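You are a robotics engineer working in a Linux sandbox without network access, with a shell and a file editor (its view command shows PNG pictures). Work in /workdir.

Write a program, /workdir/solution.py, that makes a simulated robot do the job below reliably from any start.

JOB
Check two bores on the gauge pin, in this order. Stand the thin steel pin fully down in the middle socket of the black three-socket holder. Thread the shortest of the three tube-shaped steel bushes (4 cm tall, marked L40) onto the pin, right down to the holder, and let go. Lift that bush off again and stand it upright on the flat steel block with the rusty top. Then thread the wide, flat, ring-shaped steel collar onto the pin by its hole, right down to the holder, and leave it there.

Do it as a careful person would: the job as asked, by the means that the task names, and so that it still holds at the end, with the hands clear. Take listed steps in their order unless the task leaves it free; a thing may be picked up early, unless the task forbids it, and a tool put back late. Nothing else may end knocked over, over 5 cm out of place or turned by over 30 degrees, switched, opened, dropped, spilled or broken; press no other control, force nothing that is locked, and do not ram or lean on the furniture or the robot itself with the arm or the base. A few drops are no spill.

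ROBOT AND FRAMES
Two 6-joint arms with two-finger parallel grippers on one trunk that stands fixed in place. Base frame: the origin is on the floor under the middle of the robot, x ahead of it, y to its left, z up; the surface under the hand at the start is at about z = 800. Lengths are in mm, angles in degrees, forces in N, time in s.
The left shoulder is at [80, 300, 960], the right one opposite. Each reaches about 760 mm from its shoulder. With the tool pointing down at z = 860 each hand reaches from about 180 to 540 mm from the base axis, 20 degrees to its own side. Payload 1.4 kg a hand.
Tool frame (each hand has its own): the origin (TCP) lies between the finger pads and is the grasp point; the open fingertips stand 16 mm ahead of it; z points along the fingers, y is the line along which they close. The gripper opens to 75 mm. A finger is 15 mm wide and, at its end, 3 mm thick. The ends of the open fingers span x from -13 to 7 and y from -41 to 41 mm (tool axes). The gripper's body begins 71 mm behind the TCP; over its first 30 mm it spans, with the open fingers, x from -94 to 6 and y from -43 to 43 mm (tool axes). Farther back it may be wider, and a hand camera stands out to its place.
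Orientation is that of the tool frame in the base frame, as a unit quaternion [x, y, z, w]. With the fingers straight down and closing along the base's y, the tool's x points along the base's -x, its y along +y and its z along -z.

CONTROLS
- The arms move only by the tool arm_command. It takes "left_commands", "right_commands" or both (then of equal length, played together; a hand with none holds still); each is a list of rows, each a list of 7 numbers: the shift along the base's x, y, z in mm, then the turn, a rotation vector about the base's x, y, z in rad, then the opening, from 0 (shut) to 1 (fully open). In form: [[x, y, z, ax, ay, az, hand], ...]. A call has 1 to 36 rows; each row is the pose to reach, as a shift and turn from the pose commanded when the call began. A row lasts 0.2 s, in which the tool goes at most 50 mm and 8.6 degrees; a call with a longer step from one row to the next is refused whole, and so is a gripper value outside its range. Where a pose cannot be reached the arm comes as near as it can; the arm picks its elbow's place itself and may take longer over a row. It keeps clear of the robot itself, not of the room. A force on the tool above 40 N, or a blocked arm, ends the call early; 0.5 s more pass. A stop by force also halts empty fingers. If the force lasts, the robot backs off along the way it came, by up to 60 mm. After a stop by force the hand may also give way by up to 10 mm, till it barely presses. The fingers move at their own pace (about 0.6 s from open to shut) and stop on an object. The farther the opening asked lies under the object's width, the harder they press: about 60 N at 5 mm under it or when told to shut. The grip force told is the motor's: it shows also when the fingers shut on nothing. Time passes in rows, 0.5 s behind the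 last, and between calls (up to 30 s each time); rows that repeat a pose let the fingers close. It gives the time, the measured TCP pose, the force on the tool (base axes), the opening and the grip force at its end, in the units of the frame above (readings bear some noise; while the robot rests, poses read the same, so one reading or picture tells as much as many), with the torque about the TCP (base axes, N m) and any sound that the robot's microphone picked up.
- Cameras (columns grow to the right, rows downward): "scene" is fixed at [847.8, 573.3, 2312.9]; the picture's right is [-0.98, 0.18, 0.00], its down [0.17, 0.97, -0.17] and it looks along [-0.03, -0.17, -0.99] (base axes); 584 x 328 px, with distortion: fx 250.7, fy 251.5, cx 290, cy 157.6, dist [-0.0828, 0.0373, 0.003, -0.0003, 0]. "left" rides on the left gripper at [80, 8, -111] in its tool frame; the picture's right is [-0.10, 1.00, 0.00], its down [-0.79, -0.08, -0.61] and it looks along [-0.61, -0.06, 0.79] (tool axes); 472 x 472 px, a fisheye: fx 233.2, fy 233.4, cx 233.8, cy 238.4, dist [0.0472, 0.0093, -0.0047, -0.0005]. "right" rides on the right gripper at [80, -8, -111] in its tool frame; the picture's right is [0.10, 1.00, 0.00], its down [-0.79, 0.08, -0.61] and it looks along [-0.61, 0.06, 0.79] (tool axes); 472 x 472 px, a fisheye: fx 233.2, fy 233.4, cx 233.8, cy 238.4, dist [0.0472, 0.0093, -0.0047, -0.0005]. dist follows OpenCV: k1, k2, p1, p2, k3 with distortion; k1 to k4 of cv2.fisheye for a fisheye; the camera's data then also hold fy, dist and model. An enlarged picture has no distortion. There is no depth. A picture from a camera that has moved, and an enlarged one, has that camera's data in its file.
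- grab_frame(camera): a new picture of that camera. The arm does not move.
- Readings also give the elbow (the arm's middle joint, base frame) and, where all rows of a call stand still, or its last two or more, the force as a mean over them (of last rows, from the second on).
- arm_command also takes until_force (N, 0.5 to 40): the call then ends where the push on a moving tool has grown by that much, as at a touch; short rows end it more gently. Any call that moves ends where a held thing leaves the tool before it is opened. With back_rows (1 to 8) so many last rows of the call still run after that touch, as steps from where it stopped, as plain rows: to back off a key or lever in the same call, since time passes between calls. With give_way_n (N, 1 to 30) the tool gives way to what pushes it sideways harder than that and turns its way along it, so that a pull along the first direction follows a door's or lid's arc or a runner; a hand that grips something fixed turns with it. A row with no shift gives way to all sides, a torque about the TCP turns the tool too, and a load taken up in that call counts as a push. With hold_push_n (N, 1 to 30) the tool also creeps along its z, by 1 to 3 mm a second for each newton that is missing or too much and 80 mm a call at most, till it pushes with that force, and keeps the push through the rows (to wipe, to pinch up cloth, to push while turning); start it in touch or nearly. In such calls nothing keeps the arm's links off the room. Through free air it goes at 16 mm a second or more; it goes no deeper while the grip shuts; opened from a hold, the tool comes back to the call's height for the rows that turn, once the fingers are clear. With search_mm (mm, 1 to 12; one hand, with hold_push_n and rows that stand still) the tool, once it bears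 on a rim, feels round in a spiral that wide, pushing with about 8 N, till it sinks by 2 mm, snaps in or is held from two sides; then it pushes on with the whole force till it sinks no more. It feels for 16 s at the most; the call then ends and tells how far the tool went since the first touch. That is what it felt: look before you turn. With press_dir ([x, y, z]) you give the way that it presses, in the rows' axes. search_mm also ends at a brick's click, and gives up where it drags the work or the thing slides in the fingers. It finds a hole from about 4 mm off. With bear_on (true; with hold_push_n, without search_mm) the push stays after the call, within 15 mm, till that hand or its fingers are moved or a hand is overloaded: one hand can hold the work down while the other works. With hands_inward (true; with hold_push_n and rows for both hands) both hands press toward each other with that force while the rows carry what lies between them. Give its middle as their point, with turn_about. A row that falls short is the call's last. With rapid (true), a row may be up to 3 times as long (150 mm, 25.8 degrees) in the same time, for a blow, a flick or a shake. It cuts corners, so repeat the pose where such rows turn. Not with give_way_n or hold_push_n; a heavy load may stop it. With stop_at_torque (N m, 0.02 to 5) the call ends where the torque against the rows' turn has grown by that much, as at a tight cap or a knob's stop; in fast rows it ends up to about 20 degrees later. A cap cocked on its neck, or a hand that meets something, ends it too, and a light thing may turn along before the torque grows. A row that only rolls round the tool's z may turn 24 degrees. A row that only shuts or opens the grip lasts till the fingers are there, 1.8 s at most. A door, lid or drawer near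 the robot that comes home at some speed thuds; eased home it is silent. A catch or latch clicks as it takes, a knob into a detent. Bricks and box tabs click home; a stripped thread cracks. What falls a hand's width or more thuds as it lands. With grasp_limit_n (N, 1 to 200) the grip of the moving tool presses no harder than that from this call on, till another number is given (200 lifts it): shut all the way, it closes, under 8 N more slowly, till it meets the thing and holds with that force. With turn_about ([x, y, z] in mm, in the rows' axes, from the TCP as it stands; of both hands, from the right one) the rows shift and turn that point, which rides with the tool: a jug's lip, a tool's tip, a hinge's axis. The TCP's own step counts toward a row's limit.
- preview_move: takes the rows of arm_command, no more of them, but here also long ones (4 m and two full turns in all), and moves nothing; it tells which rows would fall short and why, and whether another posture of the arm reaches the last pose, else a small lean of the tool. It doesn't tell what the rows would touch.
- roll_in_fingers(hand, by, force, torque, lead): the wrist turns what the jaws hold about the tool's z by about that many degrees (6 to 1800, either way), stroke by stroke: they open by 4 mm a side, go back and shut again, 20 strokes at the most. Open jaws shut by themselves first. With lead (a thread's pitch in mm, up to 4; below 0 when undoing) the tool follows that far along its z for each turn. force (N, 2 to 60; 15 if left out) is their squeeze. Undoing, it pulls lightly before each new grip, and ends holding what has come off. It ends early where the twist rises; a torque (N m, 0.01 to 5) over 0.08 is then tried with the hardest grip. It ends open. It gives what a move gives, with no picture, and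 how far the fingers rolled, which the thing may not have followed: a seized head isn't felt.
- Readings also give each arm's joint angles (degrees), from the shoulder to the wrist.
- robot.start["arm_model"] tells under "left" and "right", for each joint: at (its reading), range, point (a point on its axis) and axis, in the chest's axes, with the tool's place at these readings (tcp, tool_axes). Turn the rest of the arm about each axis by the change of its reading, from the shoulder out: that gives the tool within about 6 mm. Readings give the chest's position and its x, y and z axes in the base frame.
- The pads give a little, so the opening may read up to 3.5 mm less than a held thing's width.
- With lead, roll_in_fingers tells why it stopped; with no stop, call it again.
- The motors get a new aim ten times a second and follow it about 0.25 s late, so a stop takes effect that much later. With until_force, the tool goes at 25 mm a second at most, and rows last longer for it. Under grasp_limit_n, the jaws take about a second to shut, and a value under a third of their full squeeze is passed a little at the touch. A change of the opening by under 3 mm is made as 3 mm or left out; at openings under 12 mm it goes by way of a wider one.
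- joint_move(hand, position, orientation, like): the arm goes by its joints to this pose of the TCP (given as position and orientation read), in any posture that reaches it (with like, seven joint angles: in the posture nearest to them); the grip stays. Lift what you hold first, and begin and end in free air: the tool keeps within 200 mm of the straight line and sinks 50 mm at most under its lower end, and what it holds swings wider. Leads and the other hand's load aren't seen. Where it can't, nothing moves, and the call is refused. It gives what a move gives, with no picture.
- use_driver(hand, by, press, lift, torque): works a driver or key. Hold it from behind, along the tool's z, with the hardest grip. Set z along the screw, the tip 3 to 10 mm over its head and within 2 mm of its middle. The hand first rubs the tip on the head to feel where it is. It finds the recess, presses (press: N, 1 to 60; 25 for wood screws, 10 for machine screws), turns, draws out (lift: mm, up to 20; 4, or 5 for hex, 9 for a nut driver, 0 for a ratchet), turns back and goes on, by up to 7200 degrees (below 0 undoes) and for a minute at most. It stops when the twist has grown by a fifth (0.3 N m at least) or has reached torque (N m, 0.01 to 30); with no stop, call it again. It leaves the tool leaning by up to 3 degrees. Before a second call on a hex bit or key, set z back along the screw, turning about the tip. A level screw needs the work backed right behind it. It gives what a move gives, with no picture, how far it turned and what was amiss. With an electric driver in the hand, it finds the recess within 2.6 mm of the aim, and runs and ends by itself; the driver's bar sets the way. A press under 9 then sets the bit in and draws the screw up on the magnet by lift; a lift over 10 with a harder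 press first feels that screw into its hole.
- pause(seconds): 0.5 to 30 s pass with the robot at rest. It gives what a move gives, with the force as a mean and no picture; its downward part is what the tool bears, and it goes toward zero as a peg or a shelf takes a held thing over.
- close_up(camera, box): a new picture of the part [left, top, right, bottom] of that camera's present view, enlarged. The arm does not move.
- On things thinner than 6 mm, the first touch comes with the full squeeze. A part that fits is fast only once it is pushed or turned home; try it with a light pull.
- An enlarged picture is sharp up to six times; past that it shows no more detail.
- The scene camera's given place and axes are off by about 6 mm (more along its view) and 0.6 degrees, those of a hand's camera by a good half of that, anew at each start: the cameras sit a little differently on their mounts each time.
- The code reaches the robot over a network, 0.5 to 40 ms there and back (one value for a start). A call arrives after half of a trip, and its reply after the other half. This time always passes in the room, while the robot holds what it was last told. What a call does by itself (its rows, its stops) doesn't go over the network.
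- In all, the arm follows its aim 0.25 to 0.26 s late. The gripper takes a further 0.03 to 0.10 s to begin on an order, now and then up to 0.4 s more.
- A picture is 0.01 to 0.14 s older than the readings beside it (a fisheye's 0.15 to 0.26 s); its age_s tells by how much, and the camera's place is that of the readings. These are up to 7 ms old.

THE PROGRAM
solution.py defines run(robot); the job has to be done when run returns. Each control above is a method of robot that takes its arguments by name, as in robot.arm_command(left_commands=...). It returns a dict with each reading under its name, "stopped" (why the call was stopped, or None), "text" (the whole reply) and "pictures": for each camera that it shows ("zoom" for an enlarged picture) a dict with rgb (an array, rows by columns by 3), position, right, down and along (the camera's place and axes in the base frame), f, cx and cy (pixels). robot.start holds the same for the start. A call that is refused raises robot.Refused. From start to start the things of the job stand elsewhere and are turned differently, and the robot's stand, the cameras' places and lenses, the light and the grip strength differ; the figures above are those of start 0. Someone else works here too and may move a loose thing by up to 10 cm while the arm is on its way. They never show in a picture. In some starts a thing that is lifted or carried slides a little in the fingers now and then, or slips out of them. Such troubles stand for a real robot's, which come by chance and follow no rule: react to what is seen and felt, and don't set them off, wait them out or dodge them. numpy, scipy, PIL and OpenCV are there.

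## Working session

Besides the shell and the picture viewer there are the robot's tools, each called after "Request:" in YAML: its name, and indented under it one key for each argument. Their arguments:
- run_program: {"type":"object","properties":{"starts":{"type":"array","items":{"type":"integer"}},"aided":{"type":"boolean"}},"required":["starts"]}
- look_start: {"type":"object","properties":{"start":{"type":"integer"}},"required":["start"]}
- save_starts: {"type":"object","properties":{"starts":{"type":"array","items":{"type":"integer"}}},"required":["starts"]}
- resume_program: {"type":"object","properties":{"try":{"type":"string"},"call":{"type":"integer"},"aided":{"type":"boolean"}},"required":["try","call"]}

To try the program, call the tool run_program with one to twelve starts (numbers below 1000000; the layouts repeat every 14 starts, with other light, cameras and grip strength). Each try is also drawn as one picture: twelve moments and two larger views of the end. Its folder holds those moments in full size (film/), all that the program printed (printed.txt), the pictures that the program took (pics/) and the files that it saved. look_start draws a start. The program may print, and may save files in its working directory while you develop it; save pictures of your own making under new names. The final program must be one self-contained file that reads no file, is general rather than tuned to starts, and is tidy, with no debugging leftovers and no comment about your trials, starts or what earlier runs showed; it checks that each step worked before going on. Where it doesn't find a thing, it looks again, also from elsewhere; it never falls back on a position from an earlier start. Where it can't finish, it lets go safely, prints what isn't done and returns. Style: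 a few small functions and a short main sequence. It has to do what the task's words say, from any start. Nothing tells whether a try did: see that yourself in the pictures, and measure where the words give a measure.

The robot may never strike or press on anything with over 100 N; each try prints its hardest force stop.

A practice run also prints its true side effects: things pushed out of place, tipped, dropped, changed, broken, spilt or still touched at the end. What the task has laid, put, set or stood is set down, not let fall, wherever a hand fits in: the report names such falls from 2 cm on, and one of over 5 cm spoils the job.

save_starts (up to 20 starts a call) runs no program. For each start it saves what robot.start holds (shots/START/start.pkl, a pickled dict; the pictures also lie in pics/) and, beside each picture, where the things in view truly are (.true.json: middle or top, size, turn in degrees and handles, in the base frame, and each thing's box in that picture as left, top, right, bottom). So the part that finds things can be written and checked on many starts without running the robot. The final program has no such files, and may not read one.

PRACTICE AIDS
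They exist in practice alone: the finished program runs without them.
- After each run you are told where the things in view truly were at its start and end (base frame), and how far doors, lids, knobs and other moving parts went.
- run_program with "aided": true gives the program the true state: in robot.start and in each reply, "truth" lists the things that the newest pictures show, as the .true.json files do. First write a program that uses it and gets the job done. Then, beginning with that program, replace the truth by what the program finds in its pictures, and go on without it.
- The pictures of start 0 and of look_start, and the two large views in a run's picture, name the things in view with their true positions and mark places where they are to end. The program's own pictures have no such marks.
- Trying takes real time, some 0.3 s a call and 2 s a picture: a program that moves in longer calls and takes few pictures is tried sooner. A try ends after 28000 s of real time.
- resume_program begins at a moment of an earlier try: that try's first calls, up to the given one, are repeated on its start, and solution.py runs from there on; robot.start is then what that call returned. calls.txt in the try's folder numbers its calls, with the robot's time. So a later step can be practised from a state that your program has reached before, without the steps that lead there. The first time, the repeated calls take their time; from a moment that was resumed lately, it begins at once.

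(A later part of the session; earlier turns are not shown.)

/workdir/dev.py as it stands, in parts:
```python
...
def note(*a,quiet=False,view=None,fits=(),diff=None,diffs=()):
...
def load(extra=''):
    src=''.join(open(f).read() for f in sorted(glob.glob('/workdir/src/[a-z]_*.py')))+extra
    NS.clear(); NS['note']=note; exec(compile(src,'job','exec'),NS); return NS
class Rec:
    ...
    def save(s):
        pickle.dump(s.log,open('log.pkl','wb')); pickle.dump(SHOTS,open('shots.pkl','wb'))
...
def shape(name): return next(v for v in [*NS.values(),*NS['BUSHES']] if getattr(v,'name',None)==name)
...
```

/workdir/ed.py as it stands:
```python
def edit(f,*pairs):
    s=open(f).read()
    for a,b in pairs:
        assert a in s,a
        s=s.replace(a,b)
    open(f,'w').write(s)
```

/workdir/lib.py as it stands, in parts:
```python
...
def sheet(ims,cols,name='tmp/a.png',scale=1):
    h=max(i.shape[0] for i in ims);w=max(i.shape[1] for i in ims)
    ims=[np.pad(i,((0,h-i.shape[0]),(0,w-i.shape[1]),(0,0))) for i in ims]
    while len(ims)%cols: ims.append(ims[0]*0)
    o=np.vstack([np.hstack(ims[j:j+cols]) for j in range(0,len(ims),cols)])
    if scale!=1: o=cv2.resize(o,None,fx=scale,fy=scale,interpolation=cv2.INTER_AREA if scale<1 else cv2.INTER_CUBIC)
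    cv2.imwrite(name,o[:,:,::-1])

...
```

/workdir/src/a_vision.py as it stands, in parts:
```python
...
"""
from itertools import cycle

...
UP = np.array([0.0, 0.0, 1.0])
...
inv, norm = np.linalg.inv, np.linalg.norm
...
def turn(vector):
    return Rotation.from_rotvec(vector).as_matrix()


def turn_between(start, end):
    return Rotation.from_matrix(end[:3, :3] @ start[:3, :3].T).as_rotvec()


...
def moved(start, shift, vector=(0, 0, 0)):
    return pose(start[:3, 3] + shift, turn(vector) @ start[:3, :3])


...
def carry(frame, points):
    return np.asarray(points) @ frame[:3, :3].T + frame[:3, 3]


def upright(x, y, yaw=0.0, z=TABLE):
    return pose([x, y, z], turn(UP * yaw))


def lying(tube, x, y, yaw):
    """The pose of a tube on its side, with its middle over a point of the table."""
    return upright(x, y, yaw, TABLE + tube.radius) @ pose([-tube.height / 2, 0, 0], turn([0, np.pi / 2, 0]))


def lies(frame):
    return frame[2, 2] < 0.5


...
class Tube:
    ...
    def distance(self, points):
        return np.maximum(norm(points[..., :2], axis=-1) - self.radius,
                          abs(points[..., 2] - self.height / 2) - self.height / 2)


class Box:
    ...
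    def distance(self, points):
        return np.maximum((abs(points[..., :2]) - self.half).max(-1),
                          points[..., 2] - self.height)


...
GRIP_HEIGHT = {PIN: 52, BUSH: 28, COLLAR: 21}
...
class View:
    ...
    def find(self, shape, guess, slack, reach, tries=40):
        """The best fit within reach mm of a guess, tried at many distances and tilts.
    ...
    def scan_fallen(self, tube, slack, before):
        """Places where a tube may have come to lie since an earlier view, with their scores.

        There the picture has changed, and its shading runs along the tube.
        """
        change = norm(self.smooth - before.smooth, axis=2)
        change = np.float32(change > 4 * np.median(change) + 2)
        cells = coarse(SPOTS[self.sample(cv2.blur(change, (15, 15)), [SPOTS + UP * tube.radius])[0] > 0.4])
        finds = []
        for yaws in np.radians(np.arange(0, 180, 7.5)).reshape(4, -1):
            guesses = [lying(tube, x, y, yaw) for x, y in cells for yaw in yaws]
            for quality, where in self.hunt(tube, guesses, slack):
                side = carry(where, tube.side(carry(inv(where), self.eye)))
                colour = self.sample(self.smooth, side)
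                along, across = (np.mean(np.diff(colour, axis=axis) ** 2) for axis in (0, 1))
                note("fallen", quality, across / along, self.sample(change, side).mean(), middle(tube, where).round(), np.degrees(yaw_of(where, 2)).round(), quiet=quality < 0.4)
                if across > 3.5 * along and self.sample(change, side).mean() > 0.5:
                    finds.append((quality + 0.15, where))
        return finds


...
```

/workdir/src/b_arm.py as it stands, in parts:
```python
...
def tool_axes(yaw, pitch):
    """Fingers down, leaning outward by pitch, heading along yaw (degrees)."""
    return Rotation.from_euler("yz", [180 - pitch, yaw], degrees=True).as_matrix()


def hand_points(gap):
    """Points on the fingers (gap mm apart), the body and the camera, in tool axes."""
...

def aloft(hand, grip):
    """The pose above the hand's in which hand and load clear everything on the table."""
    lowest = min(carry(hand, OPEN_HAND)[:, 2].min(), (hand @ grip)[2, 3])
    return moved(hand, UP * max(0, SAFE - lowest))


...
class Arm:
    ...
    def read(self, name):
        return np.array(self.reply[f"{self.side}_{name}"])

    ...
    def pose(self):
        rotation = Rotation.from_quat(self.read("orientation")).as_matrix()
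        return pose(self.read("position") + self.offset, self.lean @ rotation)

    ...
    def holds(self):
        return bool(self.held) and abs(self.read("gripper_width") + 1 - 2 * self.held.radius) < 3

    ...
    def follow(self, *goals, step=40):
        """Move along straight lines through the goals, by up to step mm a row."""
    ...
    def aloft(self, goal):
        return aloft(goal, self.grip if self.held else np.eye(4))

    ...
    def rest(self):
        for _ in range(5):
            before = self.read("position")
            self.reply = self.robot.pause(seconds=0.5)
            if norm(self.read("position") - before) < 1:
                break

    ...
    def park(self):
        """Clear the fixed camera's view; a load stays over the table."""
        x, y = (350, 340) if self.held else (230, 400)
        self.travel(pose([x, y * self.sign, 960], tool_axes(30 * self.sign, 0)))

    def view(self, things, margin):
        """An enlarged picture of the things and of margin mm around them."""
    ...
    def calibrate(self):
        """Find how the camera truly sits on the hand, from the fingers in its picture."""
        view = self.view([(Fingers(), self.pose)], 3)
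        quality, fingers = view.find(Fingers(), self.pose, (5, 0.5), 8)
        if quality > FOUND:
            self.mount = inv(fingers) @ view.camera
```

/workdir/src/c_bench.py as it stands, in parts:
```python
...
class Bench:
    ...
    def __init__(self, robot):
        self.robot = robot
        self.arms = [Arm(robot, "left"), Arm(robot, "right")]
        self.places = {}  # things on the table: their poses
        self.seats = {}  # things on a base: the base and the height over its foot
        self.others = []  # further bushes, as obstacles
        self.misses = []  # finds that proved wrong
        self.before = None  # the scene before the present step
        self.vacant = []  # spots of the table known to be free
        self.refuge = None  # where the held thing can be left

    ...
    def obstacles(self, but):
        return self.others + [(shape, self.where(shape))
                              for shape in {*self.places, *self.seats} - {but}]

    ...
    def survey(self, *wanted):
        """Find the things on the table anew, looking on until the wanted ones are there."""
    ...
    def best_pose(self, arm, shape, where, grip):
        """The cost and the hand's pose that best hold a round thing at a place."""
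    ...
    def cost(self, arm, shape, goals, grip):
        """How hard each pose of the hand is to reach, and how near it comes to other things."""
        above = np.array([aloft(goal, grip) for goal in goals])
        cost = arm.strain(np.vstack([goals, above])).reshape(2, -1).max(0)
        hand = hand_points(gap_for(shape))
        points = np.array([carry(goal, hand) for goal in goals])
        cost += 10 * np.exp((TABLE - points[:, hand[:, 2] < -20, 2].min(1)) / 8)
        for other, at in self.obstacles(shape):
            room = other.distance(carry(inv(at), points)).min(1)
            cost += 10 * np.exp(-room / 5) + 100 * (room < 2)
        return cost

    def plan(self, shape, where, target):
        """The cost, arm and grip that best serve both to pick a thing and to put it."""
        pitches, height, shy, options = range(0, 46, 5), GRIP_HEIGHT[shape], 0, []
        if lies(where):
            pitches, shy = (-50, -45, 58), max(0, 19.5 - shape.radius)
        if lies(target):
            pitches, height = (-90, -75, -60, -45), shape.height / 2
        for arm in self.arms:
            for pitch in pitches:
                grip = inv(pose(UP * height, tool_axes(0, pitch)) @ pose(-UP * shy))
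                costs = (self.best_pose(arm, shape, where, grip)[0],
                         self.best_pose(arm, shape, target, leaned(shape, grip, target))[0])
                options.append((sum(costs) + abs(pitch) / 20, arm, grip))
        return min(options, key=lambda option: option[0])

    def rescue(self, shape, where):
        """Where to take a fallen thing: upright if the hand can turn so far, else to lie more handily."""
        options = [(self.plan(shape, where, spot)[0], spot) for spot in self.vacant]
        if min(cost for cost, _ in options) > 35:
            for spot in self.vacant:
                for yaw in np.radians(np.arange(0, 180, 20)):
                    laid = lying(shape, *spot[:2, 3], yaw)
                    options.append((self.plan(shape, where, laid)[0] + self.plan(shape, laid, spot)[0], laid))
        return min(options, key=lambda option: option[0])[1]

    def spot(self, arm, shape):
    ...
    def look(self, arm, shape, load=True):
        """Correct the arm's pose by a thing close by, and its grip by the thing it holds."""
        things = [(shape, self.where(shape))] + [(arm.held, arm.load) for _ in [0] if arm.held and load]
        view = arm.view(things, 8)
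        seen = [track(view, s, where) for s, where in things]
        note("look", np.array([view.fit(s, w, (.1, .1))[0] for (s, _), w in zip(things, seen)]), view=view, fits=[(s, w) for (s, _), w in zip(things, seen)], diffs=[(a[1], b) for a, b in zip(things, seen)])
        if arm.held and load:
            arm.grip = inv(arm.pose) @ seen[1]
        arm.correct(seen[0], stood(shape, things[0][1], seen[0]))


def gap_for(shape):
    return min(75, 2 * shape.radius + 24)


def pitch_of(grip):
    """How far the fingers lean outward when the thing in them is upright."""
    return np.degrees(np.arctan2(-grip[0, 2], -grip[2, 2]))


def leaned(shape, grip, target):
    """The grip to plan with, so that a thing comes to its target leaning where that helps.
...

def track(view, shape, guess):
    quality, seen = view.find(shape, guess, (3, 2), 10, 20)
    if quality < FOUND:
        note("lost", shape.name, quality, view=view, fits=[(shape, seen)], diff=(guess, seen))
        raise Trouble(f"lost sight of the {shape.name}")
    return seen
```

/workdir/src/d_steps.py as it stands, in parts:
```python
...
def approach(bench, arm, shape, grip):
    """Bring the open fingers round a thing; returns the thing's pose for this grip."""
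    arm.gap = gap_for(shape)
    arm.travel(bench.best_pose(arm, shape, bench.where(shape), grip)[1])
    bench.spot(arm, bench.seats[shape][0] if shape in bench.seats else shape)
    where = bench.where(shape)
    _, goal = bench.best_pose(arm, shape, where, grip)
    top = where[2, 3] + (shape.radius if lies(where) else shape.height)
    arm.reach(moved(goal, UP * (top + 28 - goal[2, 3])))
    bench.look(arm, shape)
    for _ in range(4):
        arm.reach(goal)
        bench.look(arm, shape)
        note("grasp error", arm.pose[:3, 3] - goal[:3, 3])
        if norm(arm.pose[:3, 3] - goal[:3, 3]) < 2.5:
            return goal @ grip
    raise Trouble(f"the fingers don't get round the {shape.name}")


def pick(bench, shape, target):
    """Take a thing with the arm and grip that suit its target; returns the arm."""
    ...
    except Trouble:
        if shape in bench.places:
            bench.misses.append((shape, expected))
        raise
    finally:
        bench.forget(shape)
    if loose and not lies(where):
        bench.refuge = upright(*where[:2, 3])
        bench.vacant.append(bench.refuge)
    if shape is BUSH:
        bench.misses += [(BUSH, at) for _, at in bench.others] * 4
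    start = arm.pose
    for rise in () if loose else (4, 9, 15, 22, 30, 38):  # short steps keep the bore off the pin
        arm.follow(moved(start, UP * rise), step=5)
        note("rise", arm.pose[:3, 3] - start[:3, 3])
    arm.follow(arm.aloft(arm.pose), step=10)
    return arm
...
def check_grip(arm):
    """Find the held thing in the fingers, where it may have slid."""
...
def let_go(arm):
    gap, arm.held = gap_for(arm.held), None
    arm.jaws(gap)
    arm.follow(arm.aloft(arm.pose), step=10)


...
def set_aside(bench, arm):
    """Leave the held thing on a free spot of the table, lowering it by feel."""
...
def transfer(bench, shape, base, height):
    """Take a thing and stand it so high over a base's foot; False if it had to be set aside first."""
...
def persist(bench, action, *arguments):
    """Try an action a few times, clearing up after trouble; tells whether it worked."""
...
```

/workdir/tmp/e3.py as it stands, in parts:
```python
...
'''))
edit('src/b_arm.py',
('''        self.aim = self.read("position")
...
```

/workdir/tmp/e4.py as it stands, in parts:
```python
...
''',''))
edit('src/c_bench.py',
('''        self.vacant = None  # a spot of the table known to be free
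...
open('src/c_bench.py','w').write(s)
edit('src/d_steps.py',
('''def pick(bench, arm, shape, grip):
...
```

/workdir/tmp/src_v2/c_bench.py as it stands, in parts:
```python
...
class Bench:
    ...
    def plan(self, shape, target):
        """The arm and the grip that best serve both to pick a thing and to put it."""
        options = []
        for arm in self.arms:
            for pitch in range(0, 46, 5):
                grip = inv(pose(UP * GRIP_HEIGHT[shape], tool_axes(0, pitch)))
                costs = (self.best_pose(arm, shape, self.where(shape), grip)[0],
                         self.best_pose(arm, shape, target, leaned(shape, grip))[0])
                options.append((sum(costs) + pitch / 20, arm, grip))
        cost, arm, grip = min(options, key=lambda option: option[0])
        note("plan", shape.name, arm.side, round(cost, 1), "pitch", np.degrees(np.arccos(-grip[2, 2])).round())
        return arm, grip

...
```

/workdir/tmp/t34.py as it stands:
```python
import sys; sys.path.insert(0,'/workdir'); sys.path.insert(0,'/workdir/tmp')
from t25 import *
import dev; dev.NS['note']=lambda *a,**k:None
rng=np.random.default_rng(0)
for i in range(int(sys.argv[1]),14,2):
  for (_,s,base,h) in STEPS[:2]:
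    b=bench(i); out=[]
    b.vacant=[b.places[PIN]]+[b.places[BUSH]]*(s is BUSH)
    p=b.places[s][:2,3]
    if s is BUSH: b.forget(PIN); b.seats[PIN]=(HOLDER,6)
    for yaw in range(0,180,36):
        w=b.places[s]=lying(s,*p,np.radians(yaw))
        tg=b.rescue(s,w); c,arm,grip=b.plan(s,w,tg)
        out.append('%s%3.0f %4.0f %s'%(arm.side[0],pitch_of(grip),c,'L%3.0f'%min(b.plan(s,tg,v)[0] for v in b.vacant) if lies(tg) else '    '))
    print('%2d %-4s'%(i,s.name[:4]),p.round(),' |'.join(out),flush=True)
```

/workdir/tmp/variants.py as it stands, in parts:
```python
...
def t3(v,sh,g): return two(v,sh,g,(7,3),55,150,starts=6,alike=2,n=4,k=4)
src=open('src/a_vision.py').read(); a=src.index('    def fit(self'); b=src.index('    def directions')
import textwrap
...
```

View /workdir/tmp/a.png

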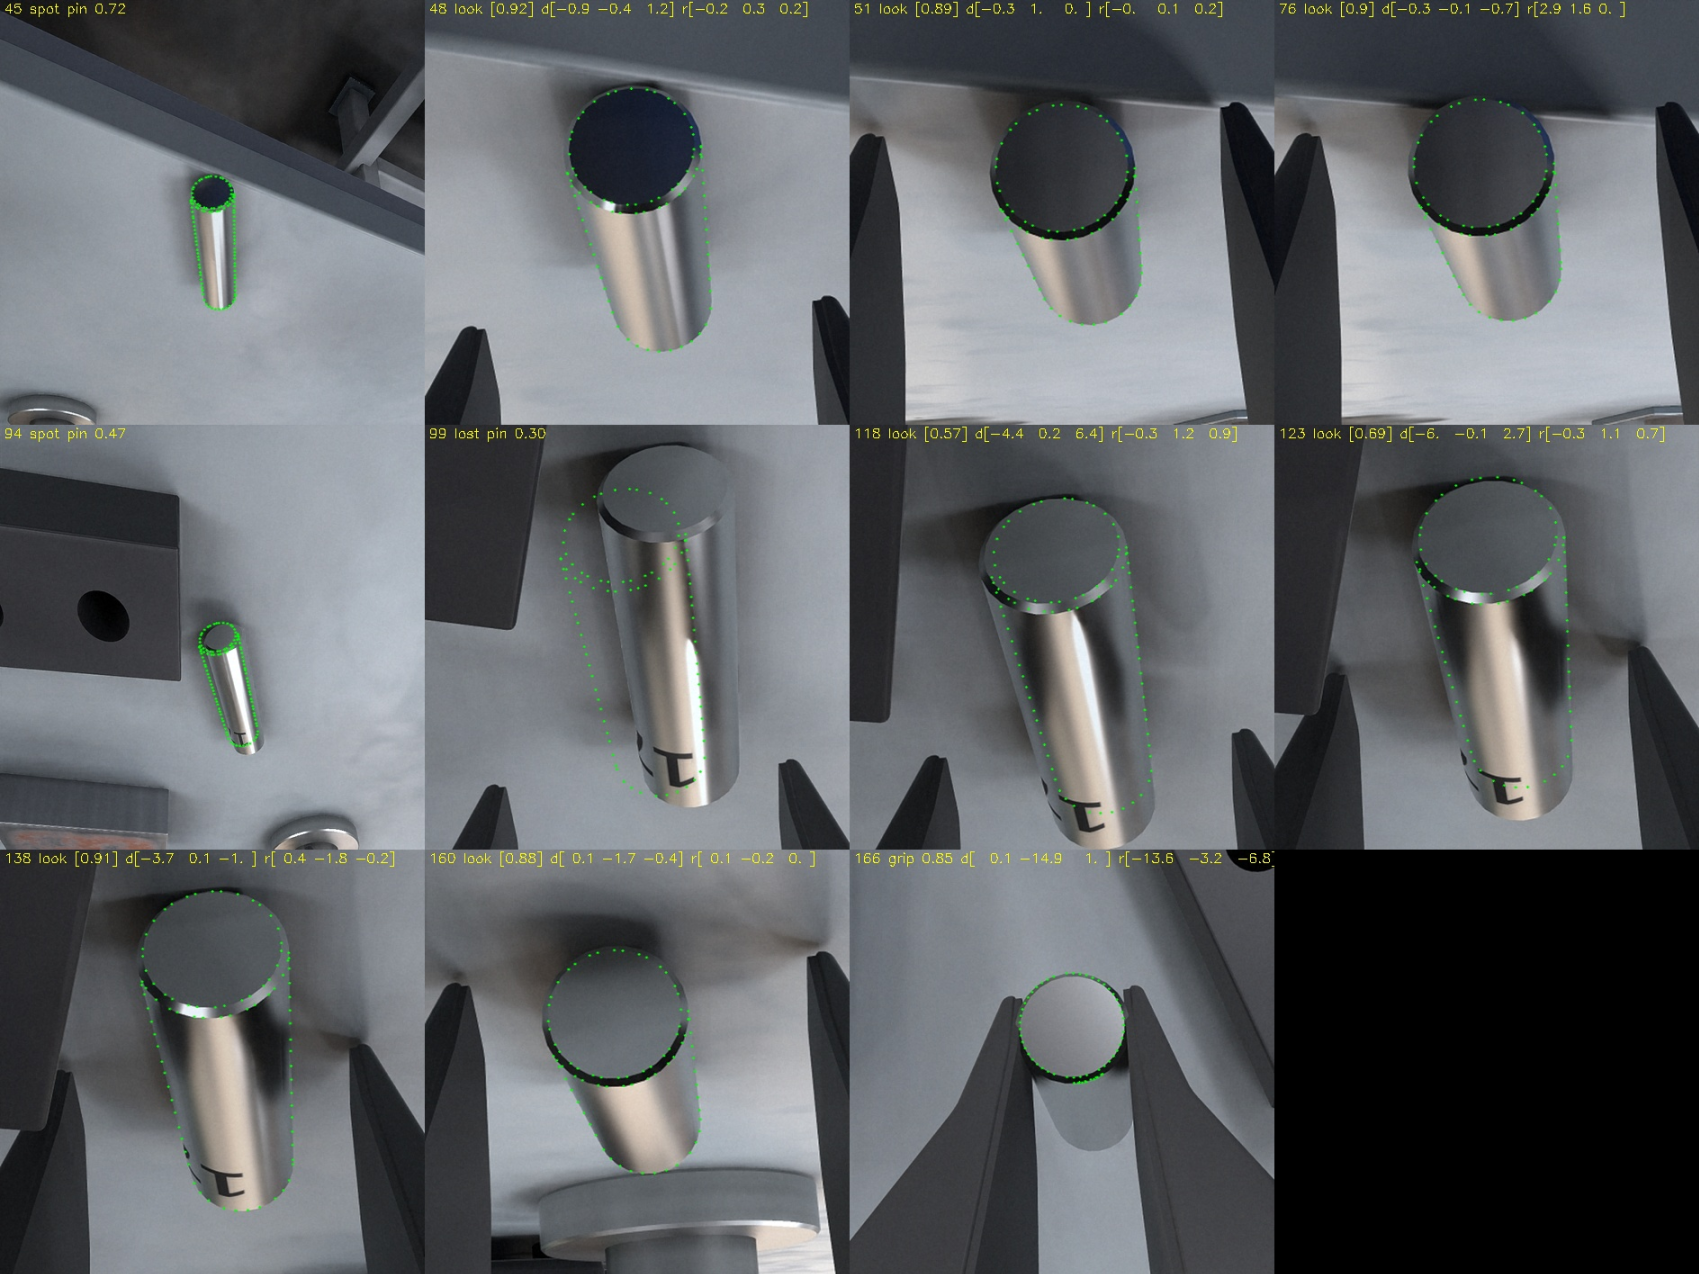

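```bash
cd /workdir; cat > tmp/resume.py <<'E'
"""helpers to go on from a moment of an earlier try"""
import pickle,glob,sys,time,numpy as np
sys.path.insert(0,'/workdir')
import dev
def setup(robot,run,NS,first=0):
    log=pickle.load(open(glob.glob(f'/workdir/runs/{run}*/log.pkl')[0],'rb'))
    R=dev.Rec(robot); R.start=log[0][2]; R.log[0]=log[0]
    idx=[i for i,l in enumerate(log) if l[1].get('camera')=='scene' and i>=first]
    class Old:
        start=R.start
        def close_up(s,**k): return log[idx.pop(0)][2]
    bench=NS['Bench'](R); bench.before=NS['scene_view'](Old())
    for l in log[1:]:
        if l[1].get('camera')=='scene': R.log.append(l)
        elif len(R.log)>1: break
    for arm in bench.arms: arm.rest(); arm.calibrate()
    return R,bench
E
cat > solution.py <<'E'
import sys; sys.path.insert(0,'/workdir'); sys.path.insert(0,'/workdir/tmp')
import dev,resume,time
NS=dev.load(); globals().update({k:v for k,v in NS.items() if k!='run'})
def run(robot):
    R,bench=resume.setup(robot,'024_start51',NS)
    try:
        bench.vacant=[upright(451,155)]
        bench.survey(PIN,HOLDER)
        NS['GRIP_HEIGHT'][PIN]=40
        arm=pick(bench,PIN,None)
        check_grip(arm)
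        _,goal=bench.best_pose(arm,PIN,bench.refuge,arm.grip)
        a=arm.pose; b=moved(arm.aloft(goal),20*UP)
        for k in (.2,.4,.6,.8,1):
            arm.follow(arm.aloft(moved(a,(b-a)[:3,3]*k,turn_between(a,b)*k))); arm.rest(); check_grip(arm); note('in tool',arm.grip[:3,3],arm.grip[:3,2],arm.read('gripper_width'),arm.read('finger_force'))
        set_aside(bench,arm)
        arm.park(); bench.survey(PIN,HOLDER)
    finally: R.save()
E
```

```text
(no output)
```

Request:
resume_program:
  try: "runs/024_start51"
  call: 42

```text
start 51: the program crashed; ended at 94 s after 33 calls; force stops 0; side effects: none; picture: runs/026_start51/film.png
truly, at the start (base frame, mm): gauge pin middle [453.0, 156.0, 830.0], turned -3.0 degrees; middle pin socket top [419.0, 70.0, 806.0], turned -90.0 degrees; steel bush middle [516.0, -88.0, 820.0], turned 50.0 degrees; front middle pallet nest top [1523.0, 915.0, 820.0], turned -90.0 degrees; flat steel block middle [569.0, 71.0, 817.0], turned 85.0 degrees; steel collar middle [429.0, -204.0, 811.0], turned -91.0 degrees; field meter on key middle [588.0, -403.0, 841.0], slid to -0.0 (shut 0.0, open 2.0); steel bush middle [604.0, -235.0, 830.0], turned -84.0 degrees; flanged stub middle [604.0, 240.0, 822.0], turned -90.0 degrees; pin holder middle [419.0, 70.0, 815.0], turned -90.0 degrees; field meter middle [639.0, -365.0, 821.0], turned -90.0 degrees; steel bush middle [639.0, -155.0, 825.0], turned -92.0 degrees; wire brush middle [729.0, -250.0, 820.0], turned -88.0 degrees; tare key middle [692.0, 58.0, 850.0], slid to -0.0 (shut 0.0, open 2.0); height gauge middle [640.0, -620.0, 1047.0], turned -90.0 degrees; grease tin middle [729.0, -55.0, 817.0], turned -90.0 degrees
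truly, at the end (base frame, mm): gauge pin middle [377.0, 290.0, 808.0], turned -53.0 degrees; middle pin socket top [418.0, 68.0, 806.0], turned -90.0 degrees; steel bush middle [516.0, -88.0, 820.0], turned 50.0 degrees; front middle pallet nest top [1523.0, 915.0, 820.0], turned -90.0 degrees; flat steel block middle [569.0, 71.0, 817.0], turned 85.0 degrees; steel collar middle [429.0, -204.0, 811.0], turned -91.0 degrees; pin holder middle [418.0, 68.0, 815.0], turned -90.0 degrees; flanged stub middle [604.0, 240.0, 822.0], turned -90.0 degrees; field meter on key middle [588.0, -403.0, 841.0], slid to -0.0 (shut 0.0, open 2.0); tare key middle [692.0, 58.0, 850.0], slid to -0.0 (shut 0.0, open 2.0); steel bush middle [604.0, -235.0, 830.0], turned -84.0 degrees; field meter middle [639.0, -365.0, 821.0], turned -90.0 degrees
truly, parts that move: field meter on key slides from 0 (shut) to 2 (open) mm: -0 at the start, -0 to -0 on the way, -0 at the end; tare key slides from 0 (shut) to 2 (open) mm: -0 at the start, -0 to -0 on the way, -0 at the end; demagnetiser switch turns from -22 (shut) to 22 (open) degrees: -22 at the start, -22 to -22 on the way, -22 at the end
Traceback (most recent call last):
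  File "solution.py", line 10, in run
    arm=pick(bench,PIN,None)
  File "job", line 820, in pick
  File "job", line 807, in approach
Trouble: the fingers don't get round the pin
```

```bash
cd /workdir; cut -c1-200 runs/026_start51/notes.txt | grep -v fallen; python - <<'E'
import sys,glob; sys.path.insert(0,'.')
from lib import *
ims=[cv2.imread(f)[:,:,::-1] for f in sorted(glob.glob('runs/026_start51/v*.jpg'))[1:]]
sheet(ims,3,'tmp/a.png',0.9)
E
```

```text
[13 65s] survey {'holder': [416.0, 67.0], 'block': [562.0, 65.0], 'bush L40': [512.0, -93.0], 'collar': [426.0, -205.0], 'pin': [342.0, 283.0, 'lying'], "stub's flange": [600.0, 236.0]} [[635.0, -160.
[13 65s] plan pin left 20.40 pitch -45.00 [451. 155. 800.] False
[16 80s] spot pin 0.74 d[ -3.3 -12.8  -5.2] r[-0.5  1.3 -2.1]
[19 84s] look [0.96] d[-1.3 -2.4  1.9] r[2.8 1.9 0.1]
[21 85s] look [0.83] d[ 1.7 -2.7 -1.1] r[2.1 1.1 6.6]
[21 85s] grasp error [-0.92  2.44  0.92]
[25 88s] look [0.92] d[ 3.7 -1.2  1.1] r[0.9 0.4 0.4]
[25 88s] grasp error [-3.86  0.67 -1.73]
[30 92s] look [0.93] d[ 5.6 -6.9 -0.2] r[0.3 0.1 3.1]
[30 92s] total [-7.8  23.74  4.15] [ 0.58 -1.45 -8.14]
[30 92s] grasp error [-2.67  5.3   1.69]
[33 94s] look [0.88] d[ 3.9 -2.9  0.6] r[-0.  0.  0.]
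[33 94s] total [-11.67  26.67   3.56] [ 0.6  -1.49 -8.18]
[33 94s] grasp error [-3.43  2.13 -0.6 ]
```

View /workdir/tmp/a.png

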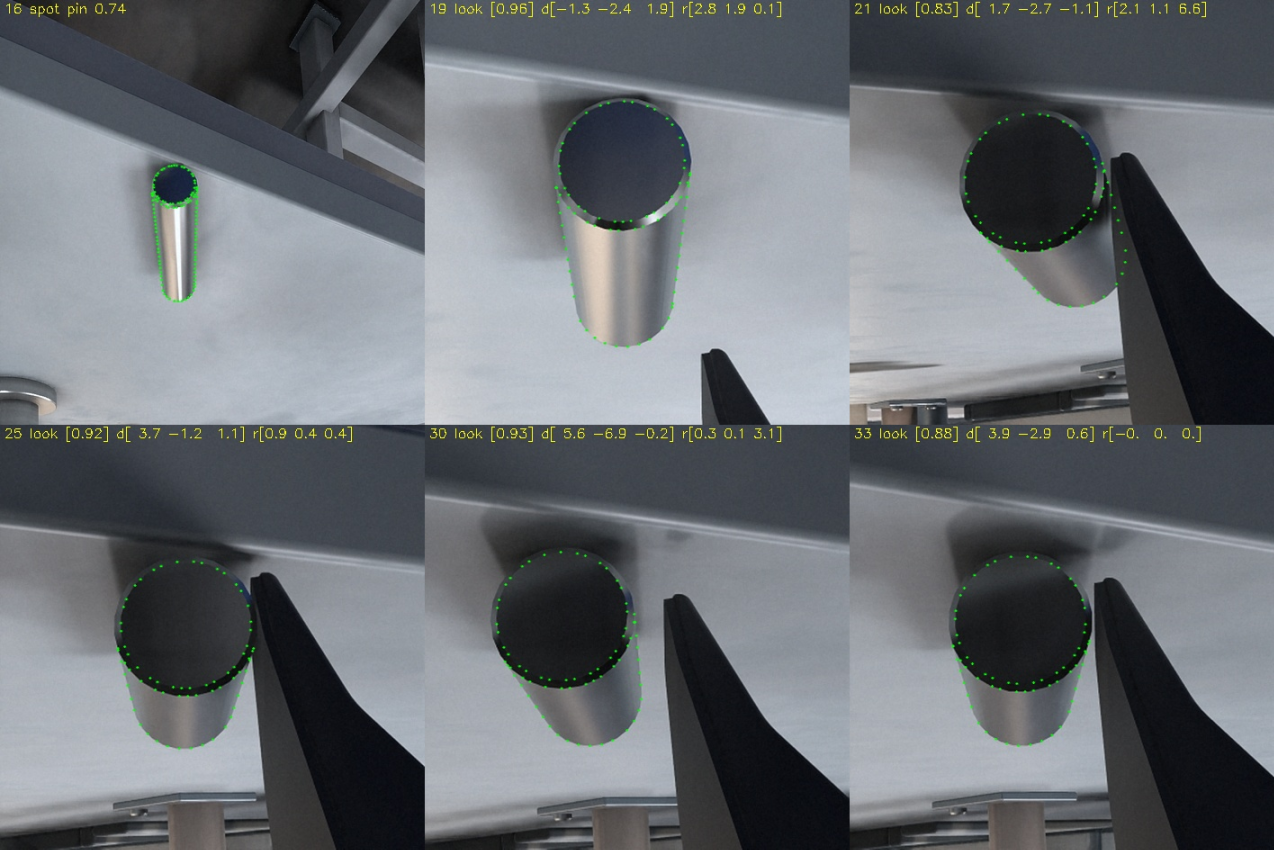

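```bash
cd /workdir; sed -i 's/arm.rest(); arm.calibrate()/arm.rest(); arm.jaws(75); arm.rest(); arm.calibrate()/' tmp/resume.py
```

```text
(no output)
```

Request:
resume_program:
  try: "runs/024_start51"
  call: 42

```text
start 51: the program ran to its end; ended at 136 s after 68 calls; force stops 0; side effects: none; picture: runs/027_start51/film.png
truly, at the start (base frame, mm): gauge pin middle [453.0, 156.0, 830.0], turned -3.0 degrees; middle pin socket top [419.0, 70.0, 806.0], turned -90.0 degrees; steel bush middle [516.0, -88.0, 820.0], turned 50.0 degrees; front middle pallet nest top [1523.0, 915.0, 820.0], turned -90.0 degrees; flat steel block middle [569.0, 71.0, 817.0], turned 85.0 degrees; steel collar middle [429.0, -204.0, 811.0], turned -91.0 degrees; field meter on key middle [588.0, -403.0, 841.0], slid to -0.0 (shut 0.0, open 2.0); steel bush middle [604.0, -235.0, 830.0], turned -84.0 degrees; flanged stub middle [604.0, 240.0, 822.0], turned -90.0 degrees; pin holder middle [419.0, 70.0, 815.0], turned -90.0 degrees; field meter middle [639.0, -365.0, 821.0], turned -90.0 degrees; steel bush middle [639.0, -155.0, 825.0], turned -92.0 degrees; wire brush middle [729.0, -250.0, 820.0], turned -88.0 degrees; tare key middle [692.0, 58.0, 850.0], slid to -0.0 (shut 0.0, open 2.0); height gauge middle [640.0, -620.0, 1047.0], turned -90.0 degrees; grease tin middle [729.0, -55.0, 817.0], turned -90.0 degrees
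truly, at the end (base frame, mm): gauge pin middle [450.0, 157.0, 830.0], turned -6.0 degrees; middle pin socket top [418.0, 68.0, 806.0], turned -90.0 degrees; steel bush middle [516.0, -88.0, 820.0], turned 50.0 degrees; front middle pallet nest top [1523.0, 915.0, 820.0], turned -90.0 degrees; flat steel block middle [569.0, 71.0, 817.0], turned 85.0 degrees; steel collar middle [429.0, -204.0, 811.0], turned -91.0 degrees; pin holder middle [418.0, 68.0, 815.0], turned -90.0 degrees; steel bush middle [604.0, -235.0, 830.0], turned -84.0 degrees; flanged stub middle [604.0, 240.0, 822.0], turned -90.0 degrees; field meter middle [639.0, -365.0, 821.0], turned -90.0 degrees
truly, parts that move: field meter on key slides from 0 (shut) to 2 (open) mm: -0 at the start, -0 to -0 on the way, -0 at the end; tare key slides from 0 (shut) to 2 (open) mm: -0 at the start, -0 to -0 on the way, -0 at the end
```

```bash
cd /workdir; cat > tmp/show.py <<'E'
import sys,glob,os; sys.path.insert(0,'/workdir')
from lib import *
d=sorted(glob.glob(f'runs/{sys.argv[1]}*'))[-1]
fs=sorted(glob.glob(d+'/v*.jpg'))
if sys.argv[2:]: fs=[f for f in fs if os.path.basename(f)[1:4].lstrip('0') in sys.argv[2:]]
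ims=[cv2.imread(f)[:,:,::-1] for f in fs]; ims=[i for i in ims if i.shape[1]<600 or len(ims)<3]
sheet(ims,min(4,len(ims)),'tmp/a.png',0.75)
E
cut -c1-200 runs/027_start51/notes.txt | grep -v fallen; python tmp/show.py 027
```

```text
[17 69s] survey {'holder': [416.0, 67.0], 'block': [562.0, 65.0], 'bush L40': [512.0, -93.0], 'collar': [426.0, -206.0], 'pin': [342.0, 283.0, 'lying'], "stub's flange": [600.0, 235.0]} [[635.0, -160.
[17 69s] plan pin left 20.38 pitch -45.00 [451. 155. 800.] False
[20 83s] spot pin 0.69 d[-1.   4.2 -7.9] r[ 4.6  4.9 -1.9]
[25 89s] look [0.91] d[ 0.4 -1.3  2.1] r[1.  0.5 0.2]
[28 91s] look [0.92] d[-0.8 -1.9 -1.4] r[ 1.3  1.  -0.2]
[28 91s] grasp error [0.24 2.09 0.63]
[29 93s] width 15.8
[31 95s] grip 0.91 d[-0.1  2.  -0.3] r[-0.  0.  0.]
[34 98s] grip 0.86 d[-0.2 -0.1  0. ] r[-0.1  0.1 -0. ]
[34 98s] in tool [-26.95   0.09  39.73] [ 0.7   0.   -0.71] 15.8 50.6
[37 101s] grip 0.85 d[ 0.  0. -0.] r[ 0. -0.  0.]
[37 101s] in tool [-26.99   0.1   39.76] [ 0.7   0.   -0.71] 15.8 51.1
[40 104s] grip 0.89 d[-0.  -0.   0.1] r[-0.  0.  0.]
[40 104s] in tool [-26.94   0.11  39.7 ] [ 0.7   0.   -0.71] 15.8 50.9
[43 107s] grip 0.90 d[-0.  -0.1  0.3] r[ 0.6  0.7 -3.1]
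[43 107s] in tool [-26.75   0.07  39.49] [ 0.7   0.   -0.71] 15.8 51.3
[46 110s] grip 0.91 d[ 0.  -0.  -0.3] r[ 0. -0.  0.]
[46 110s] in tool [-26.95   0.05  39.72] [ 0.7   0.   -0.71] 15.8 50.9
[49 112s] grip 0.91 d[ 0. -0. -0.] r[-0. -0.  0.]
[54 120s] aside [ 0.42 -0.35 14.57] [-0.13 -0.01] [1.1 0.2 1.1]
[55 121s] aside [ 0.12 -0.25 11.37] [-0.28 -0.02] [-0.5  1.2  1.4]
[56 122s] aside [ 0.22 -0.55  9.17] [-0.26  0.53] [-1.3 -0.1  1.3]
[57 124s] aside [ 0.22 -1.55  8.97] [-0.23  0.71] [1.4 1.6 3.7]
[68 136s] survey {'holder': [416.0, 67.0], 'block': [562.0, 65.0], 'pin': [448.0, 157.0], 'bush L40': [512.0, -93.0], 'collar': [426.0, -206.0], "stub's flange": [600.0, 235.0]} [[635.0, -160.0], [598
```

```bash
cd /workdir; python - <<'E'
from ed import edit
edit('src/c_bench.py',
('''        pitches, height, shy, options = range(0, 46, 5), GRIP_HEIGHT[shape], 0, []
        if lies(where):
            pitches, shy = (-50, -45, 58), max(0, 19.5 - shape.radius)
        if lies(target):
            pitches, height = (-90, -75, -60, -45), shape.height / 2
        for arm in self.arms:
            for pitch in pitches:
                grip = inv(pose(UP * height, tool_axes(0, pitch)) @ pose(-UP * shy))
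                costs = (self.best_pose(arm, shape, where, grip)[0],
                         self.best_pose(arm, shape, target, leaned(shape, grip, target))[0])
                options.append((sum(costs) + abs(pitch) / 20, arm, grip))
        return min(options, key=lambda option: option[0])
''','''        options = []
        for arm, grip in product(self.arms, grips(shape, where, target)):
            costs = (self.best_pose(arm, shape, where, grip)[0],
                     self.best_pose(arm, shape, target, leaned(shape, grip, target))[0])
            options.append((sum(costs) + abs(pitch_of(grip)) / 20, arm, grip))
        return min(options, key=lambda option: option[0])
'''),
('''def gap_for(shape):
    return min(75, 2 * shape.radius + 24)


def pitch_of(grip):
    """How far the fingers lean outward when the thing in them is upright."""
    return np.degrees(np.arctan2(-grip[0, 2], -grip[2, 2]))
''','''def grips(shape, where, target):
    """The poses that a thing may have in the fingers on its way to a target.

    A lying thing is taken with the fingertips: aslant to be stood up,
    across its middle or by its two ends to be laid elsewhere.
    """
    height, shy, pitches, rolls = GRIP_HEIGHT[shape], 0, range(0, 46, 5), [0]
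    if lies(where):
        height, shy, pitches = shape.height * 2 / 3, 19.5 - shape.radius, (-50, -45)
    if lies(target):
        height, pitches, rolls = shape.height / 2, (-90, -75, -60, -45), (0, np.pi / 2)
    return [inv(pose(UP * height, turn([roll, 0, 0]) @ tool_axes(0, pitch)) @ pose(-UP * shy))
            for pitch, roll in product(pitches, rolls)]


def pitch_of(grip):
    """How far the fingers lean outward when the thing in them is upright."""
    return np.degrees(np.copysign(np.arccos(np.clip(-grip[2, 2], -1, 1)), -grip[0, 2]))
'''),
('hand_points(gap_for(shape))','hand_points(gap_for(shape, grip))'),
('''        seen = [track(view, s, where) for s, where in things]
''','''        seen = [track(view, s, where, wider=s is shape) for s, where in things]
'''),
('''def track(view, shape, guess):
    quality, seen = view.find(shape, guess, (3, 2), 10, 20)
''','''def track(view, shape, guess, wider):
    """A thing's pose near a guess; after a poor fit it may be sought more widely."""
    quality, seen = view.find(shape, guess, (3, 2), 10, 20)
    if wider and quality < 0.6:
        other = view.find(shape, guess, (7, 3), 15, 100)
        note("wider", shape.name, quality, other[0], diff=(seen, other[1]))
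        if other[0] > quality + 0.08:
            quality, seen = other
'''))
edit('src/b_arm.py',('''def aloft(hand, grip):''','''def width_in(shape, grip):
    """A thing's width between the fingers."""
    return shape.height if abs(grip[1, 2]) > 0.7 else 2 * shape.radius


def gap_for(shape, grip):
    return min(75, width_in(shape, grip) + 24)


def aloft(hand, grip):'''),
('abs(self.read("gripper_width") + 1 - 2 * self.held.radius) < 3','abs(self.read("gripper_width") + 1 - width_in(self.held, self.grip)) < 3'))
edit('src/d_steps.py',('gap_for(shape)','gap_for(shape, grip)'),('gap_for(arm.held)','gap_for(arm.held, arm.grip)'))
edit('src/a_vision.py',('import cycle','import cycle, product'),('quality + 0.15, where','quality + 0.3, where'))
E
export OMP_NUM_THREADS=1 OPENBLAS_NUM_THREADS=1; time (python tmp/t34.py 0 > tmp/o0 & python tmp/t34.py 1 > tmp/o1; wait); sort -n tmp/o0 tmp/o1
```

```text
 0 bush [485.   2.] r-50   16      |r-50   14      |r-50   13      |r-45   19      |l-50   15     
 0 pin  [478. 142.] l-50  149      |l-90   34 L149 |l-50  138      |l-90   41 L131 |l-90   45 L149
 1 bush [458. -21.] l-50   14      |l-45   19      |l-50   14      |l-60    5 L 12 |l-60    5 L 12
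 1 pin  [526. 228.] l-45   16      |l-60    4 L 14 |l-60    8 L 14 |l-45   16      |l-45   14     
 2 bush [545. -68.] r-60    7 L 18 |r-50   18      |r-50   18      |r-90   11 L 11 |r-90   10 L 11
 2 pin  [447. 123.] l-45   16      |l-50   19      |l-45   16      |l-45   13      |l-45   15     
 3 bush [645. -31.] l-50   96      |r-45  139      |l-90  151 L 12 |l-90  137 L 13 |l-45   48     
 3 pin  [572. 290.] l-45   13      |l-60    3 L 13 |l-90    5 L 13 |l-45   15      |l-45   13     
 4 bush [ 410. -190.] r-50   12      |r-50   12      |r-50    9      |r-50   11      |r-50   10     
 4 pin  [390. 141.] l-45   16      |l-45   17      |l-45   12      |l-45   14      |l-45   17     
 5 bush [456. -27.] l-50   11      |r-50   23      |r-50   21      |r-50   21      |l-60    7 L 10
 5 pin  [471. 229.] l-45   15      |l-60    4 L 13 |l-60    4 L 13 |l-45   13      |l-45   15     
 6 bush [597. -36.] l-45   28      |r-50   72      |l-90   24 L 22 |l-60  114 L 22 |l-50   24     
 6 pin  [555. 208.] l-45   18      |l-60    5 L 14 |l-90   16 L 14 |l-45   16      |l-45   14     
 7 bush [ 584. -115.] r-50   28      |r-50   23      |r-45   24      |r-90   45 L 23 |r-90   42 L 23
 7 pin  [555. 142.] l-45   22      |l-60    4 L 17 |l-90    6 L 18 |l-45   18      |l-45   17     
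 8 bush [551.  18.] l-50   12      |l-50   51      |l-90    7 L 11 |l-90   43 L 11 |l-50   19     
 8 pin  [557. 298.] l-45   13      |l-45   18      |l-90    5 L 13 |l-45   13      |l-45   13     
 9 bush [516. -88.] r-50   12      |r-50   15      |r-50   15      |l-50   20      |r-60    4 L 12
 9 pin  [453. 156.] l-90    7 L 15 |l-60    5 L 14 |l-50   19      |l-45   14      |l-45   22     
10 bush [439.  -8.] l-50   15      |l-75   22 L 13 |l-90    7 L 13 |l-90    8 L 13 |l-75    9 L 13
10 pin  [487. 126.] l-45   16      |l-60    3 L 15 |l-50   27      |l-45   15      |l-45   16     
11 bush [ 489. -189.] r-50   13      |r-50   10      |r-50   10      |r-50   29      |r-50   12     
11 pin  [448. 149.] l-45   15      |l-45   13      |l-50   17      |l-45   13      |l-45   15     
12 bush [522. -75.] l-45   12      |r-50   15      |r-50   12      |r-90    5 L 12 |r-90    5 L 12
12 pin  [489. 211.] l-45   15      |l-50   16      |l-75    5 L 13 |l-45   13      |l-45   14     
13 bush [497. -87.] l-45   19      |r-50   19      |r-50   18      |r-50   29      |l-50   19     
13 pin  [495. 127.] l-50   20      |l-75    7 L 14 |l-50   30      |l-45   15      |l-75    7 L 14
real	3m35.289s
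user	6m40.331s
sys	0m0.120s
```

```bash
cd /workdir; python - <<'E'
from ed import edit
edit('src/c_bench.py',
('''        options = [(self.plan(shape, where, spot)[0], spot) for spot in self.vacant]
        if min(cost for cost, _ in options) > 35:
            for spot in self.vacant:
                for yaw in np.radians(np.arange(0, 180, 20)):
                    laid = lying(shape, *spot[:2, 3], yaw)
                    options.append((self.plan(shape, where, laid)[0] + self.plan(shape, laid, spot)[0], laid))
        return min(options, key=lambda option: option[0])[1]
''','''        spots = [self.roomy(shape, spot) for spot in self.vacant[:2]]
        options = [(self.plan(shape, where, spot)[0], spot) for spot in spots]
        if min(cost for cost, _ in options) > 35:
            for spot, yaw in product(spots, np.radians(np.arange(0, 180, 20))):
                laid = lying(shape, *spot[:2, 3], yaw)
                options.append((self.plan(shape, where, laid)[0] + self.plan(shape, laid, spot)[0], laid))
        return min(options, key=lambda option: option[0])[1]

    def roomy(self, shape, spot):
        """The place with the most room close to a spot of the table."""
        near = SPOTS[norm(SPOTS - spot[:3, 3], axis=1) < 50]
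        room = np.min([other.distance(carry(inv(at), near)) for other, at in self.obstacles(shape)], axis=0)
        return pose(near[np.argmax(np.minimum(room, 90) - norm(near - spot[:3, 3], axis=1) / 4)])
'''),('self.vacant[:2]','self.vacant.values()'),('self.vacant = []  # spots of the table known to be free','self.vacant = {}  # where things were first taken from the table'))
edit('src/d_steps.py',('bench.vacant.append(bench.refuge)','bench.vacant.setdefault(shape, bench.refuge)'))
edit('tmp/t34.py',('b.vacant=[b.places[PIN]]+[b.places[BUSH]]*(s is BUSH)','b.vacant={x:b.places[x] for x in {PIN,s}}'),("min(b.plan(s,tg,v)[0] for v in b.vacant)","min(b.plan(s,tg,b.roomy(s,v))[0] for v in b.vacant.values())"))
E
cat > solution.py <<'E'
import sys; sys.path.insert(0,'/workdir'); sys.path.insert(0,'/workdir/tmp')
import dev,resume,time
NS=dev.load(); globals().update({k:v for k,v in NS.items() if k!='run'})
def run(robot):
    R,bench=resume.setup(robot,'024_start51',NS,250)
    try:
        bench.vacant={PIN:upright(451,155),BUSH:upright(512,-93)}; bench.seats[PIN]=HOLDER,6
        before=bench.before
        def step(bench,*a):
            bench.before=before; return transfer(bench,*a)
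        print(persist(bench,step,BUSH,HOLDER,30)); persist(bench,finish)
    finally: R.save()
E
export OMP_NUM_THREADS=1 OPENBLAS_NUM_THREADS=1; time (python tmp/t34.py 0 > tmp/o0 & python tmp/t34.py 1 > tmp/o1; wait); sort -n tmp/o0 tmp/o1 | grep -E " (1[0-9][0-9]|[4-9][0-9]) +(L|\||$)"
```

```text
 0 pin  [478. 142.] l-60   11 L 24 |l-90   23 L 24 |l-50  136      |l-90  115 L 24 |l-90   34 L 24
 3 bush [645. -31.] l-50   97      |r-45  152      |l-90  151 L 13 |l-90  138 L 13 |l-45   49     
 6 bush [597. -36.] l-45   24      |r-50   63      |l-90   17 L 12 |l-60  110 L 12 |l-50   20     
 8 bush [551.  18.] l-50   12      |l-50   51      |l-90    7 L 11 |l-90   43 L 11 |l-50   19     
real	3m44.965s
user	6m44.798s
sys	0m0.112s
```

Request:
resume_program:
  try: "runs/024_start51"
  call: 296

```text
start 51: the program ran to its end; ended at 576 s after 120 calls; force stops 0; side effects: bush tipped; flat block was pushed out of place; picture: runs/028_start51/film.png
truly, at the start (base frame, mm): gauge pin middle [453.0, 156.0, 830.0], turned -3.0 degrees; middle pin socket top [419.0, 70.0, 806.0], turned -90.0 degrees; steel bush middle [516.0, -88.0, 820.0], turned 50.0 degrees; front middle pallet nest top [1523.0, 915.0, 820.0], turned -90.0 degrees; flat steel block middle [569.0, 71.0, 817.0], turned 85.0 degrees; steel collar middle [429.0, -204.0, 811.0], turned -91.0 degrees; field meter on key middle [588.0, -403.0, 841.0], slid to -0.0 (shut 0.0, open 2.0); steel bush middle [604.0, -235.0, 830.0], turned -84.0 degrees; flanged stub middle [604.0, 240.0, 822.0], turned -90.0 degrees; pin holder middle [419.0, 70.0, 815.0], turned -90.0 degrees; field meter middle [639.0, -365.0, 821.0], turned -90.0 degrees; steel bush middle [639.0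, -155.0, 825.0], turned -92.0 degrees; wire brush middle [729.0, -250.0, 820.0], turned -88.0 degrees; tare key middle [692.0, 58.0, 850.0], slid to -0.0 (shut 0.0, open 2.0); height gauge middle [640.0, -620.0, 1047.0], turned -90.0 degrees; grease tin middle [729.0, -55.0, 817.0], turned -90.0 degrees
truly, at the end (base frame, mm): gauge pin middle [398.0, 295.0, 809.0], turned 119.0 degrees; middle pin socket top [382.0, 65.0, 806.0], turned -73.0 degrees; steel bush middle [382.0, 65.0, 850.0], turned 80.0 degrees; front middle pallet nest top [1523.0, 915.0, 820.0], turned -90.0 degrees; flat steel block middle [646.0, 15.0, 817.0], turned 92.0 degrees; steel collar middle [429.0, -204.0, 811.0], turned -91.0 degrees; pin holder middle [382.0, 65.0, 815.0], turned -73.0 degrees; steel bush middle [604.0, -235.0, 830.0], turned -84.0 degrees; flanged stub middle [604.0, 240.0, 822.0], turned -90.0 degrees; field meter middle [639.0, -365.0, 821.0], turned -90.0 degrees
truly, parts that move: field meter on key slides from 0 (shut) to 2 (open) mm: -0 at the start, -0 to -0 on the way, -0 at the end; tare key slides from 0 (shut) to 2 (open) mm: -0 at the start, -0 to -0 on the way, -0 at the end; demagnetiser switch turns from -22 (shut) to 22 (open) degrees: -22 at the start, -22 to -22 on the way, -22 at the end
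True
```

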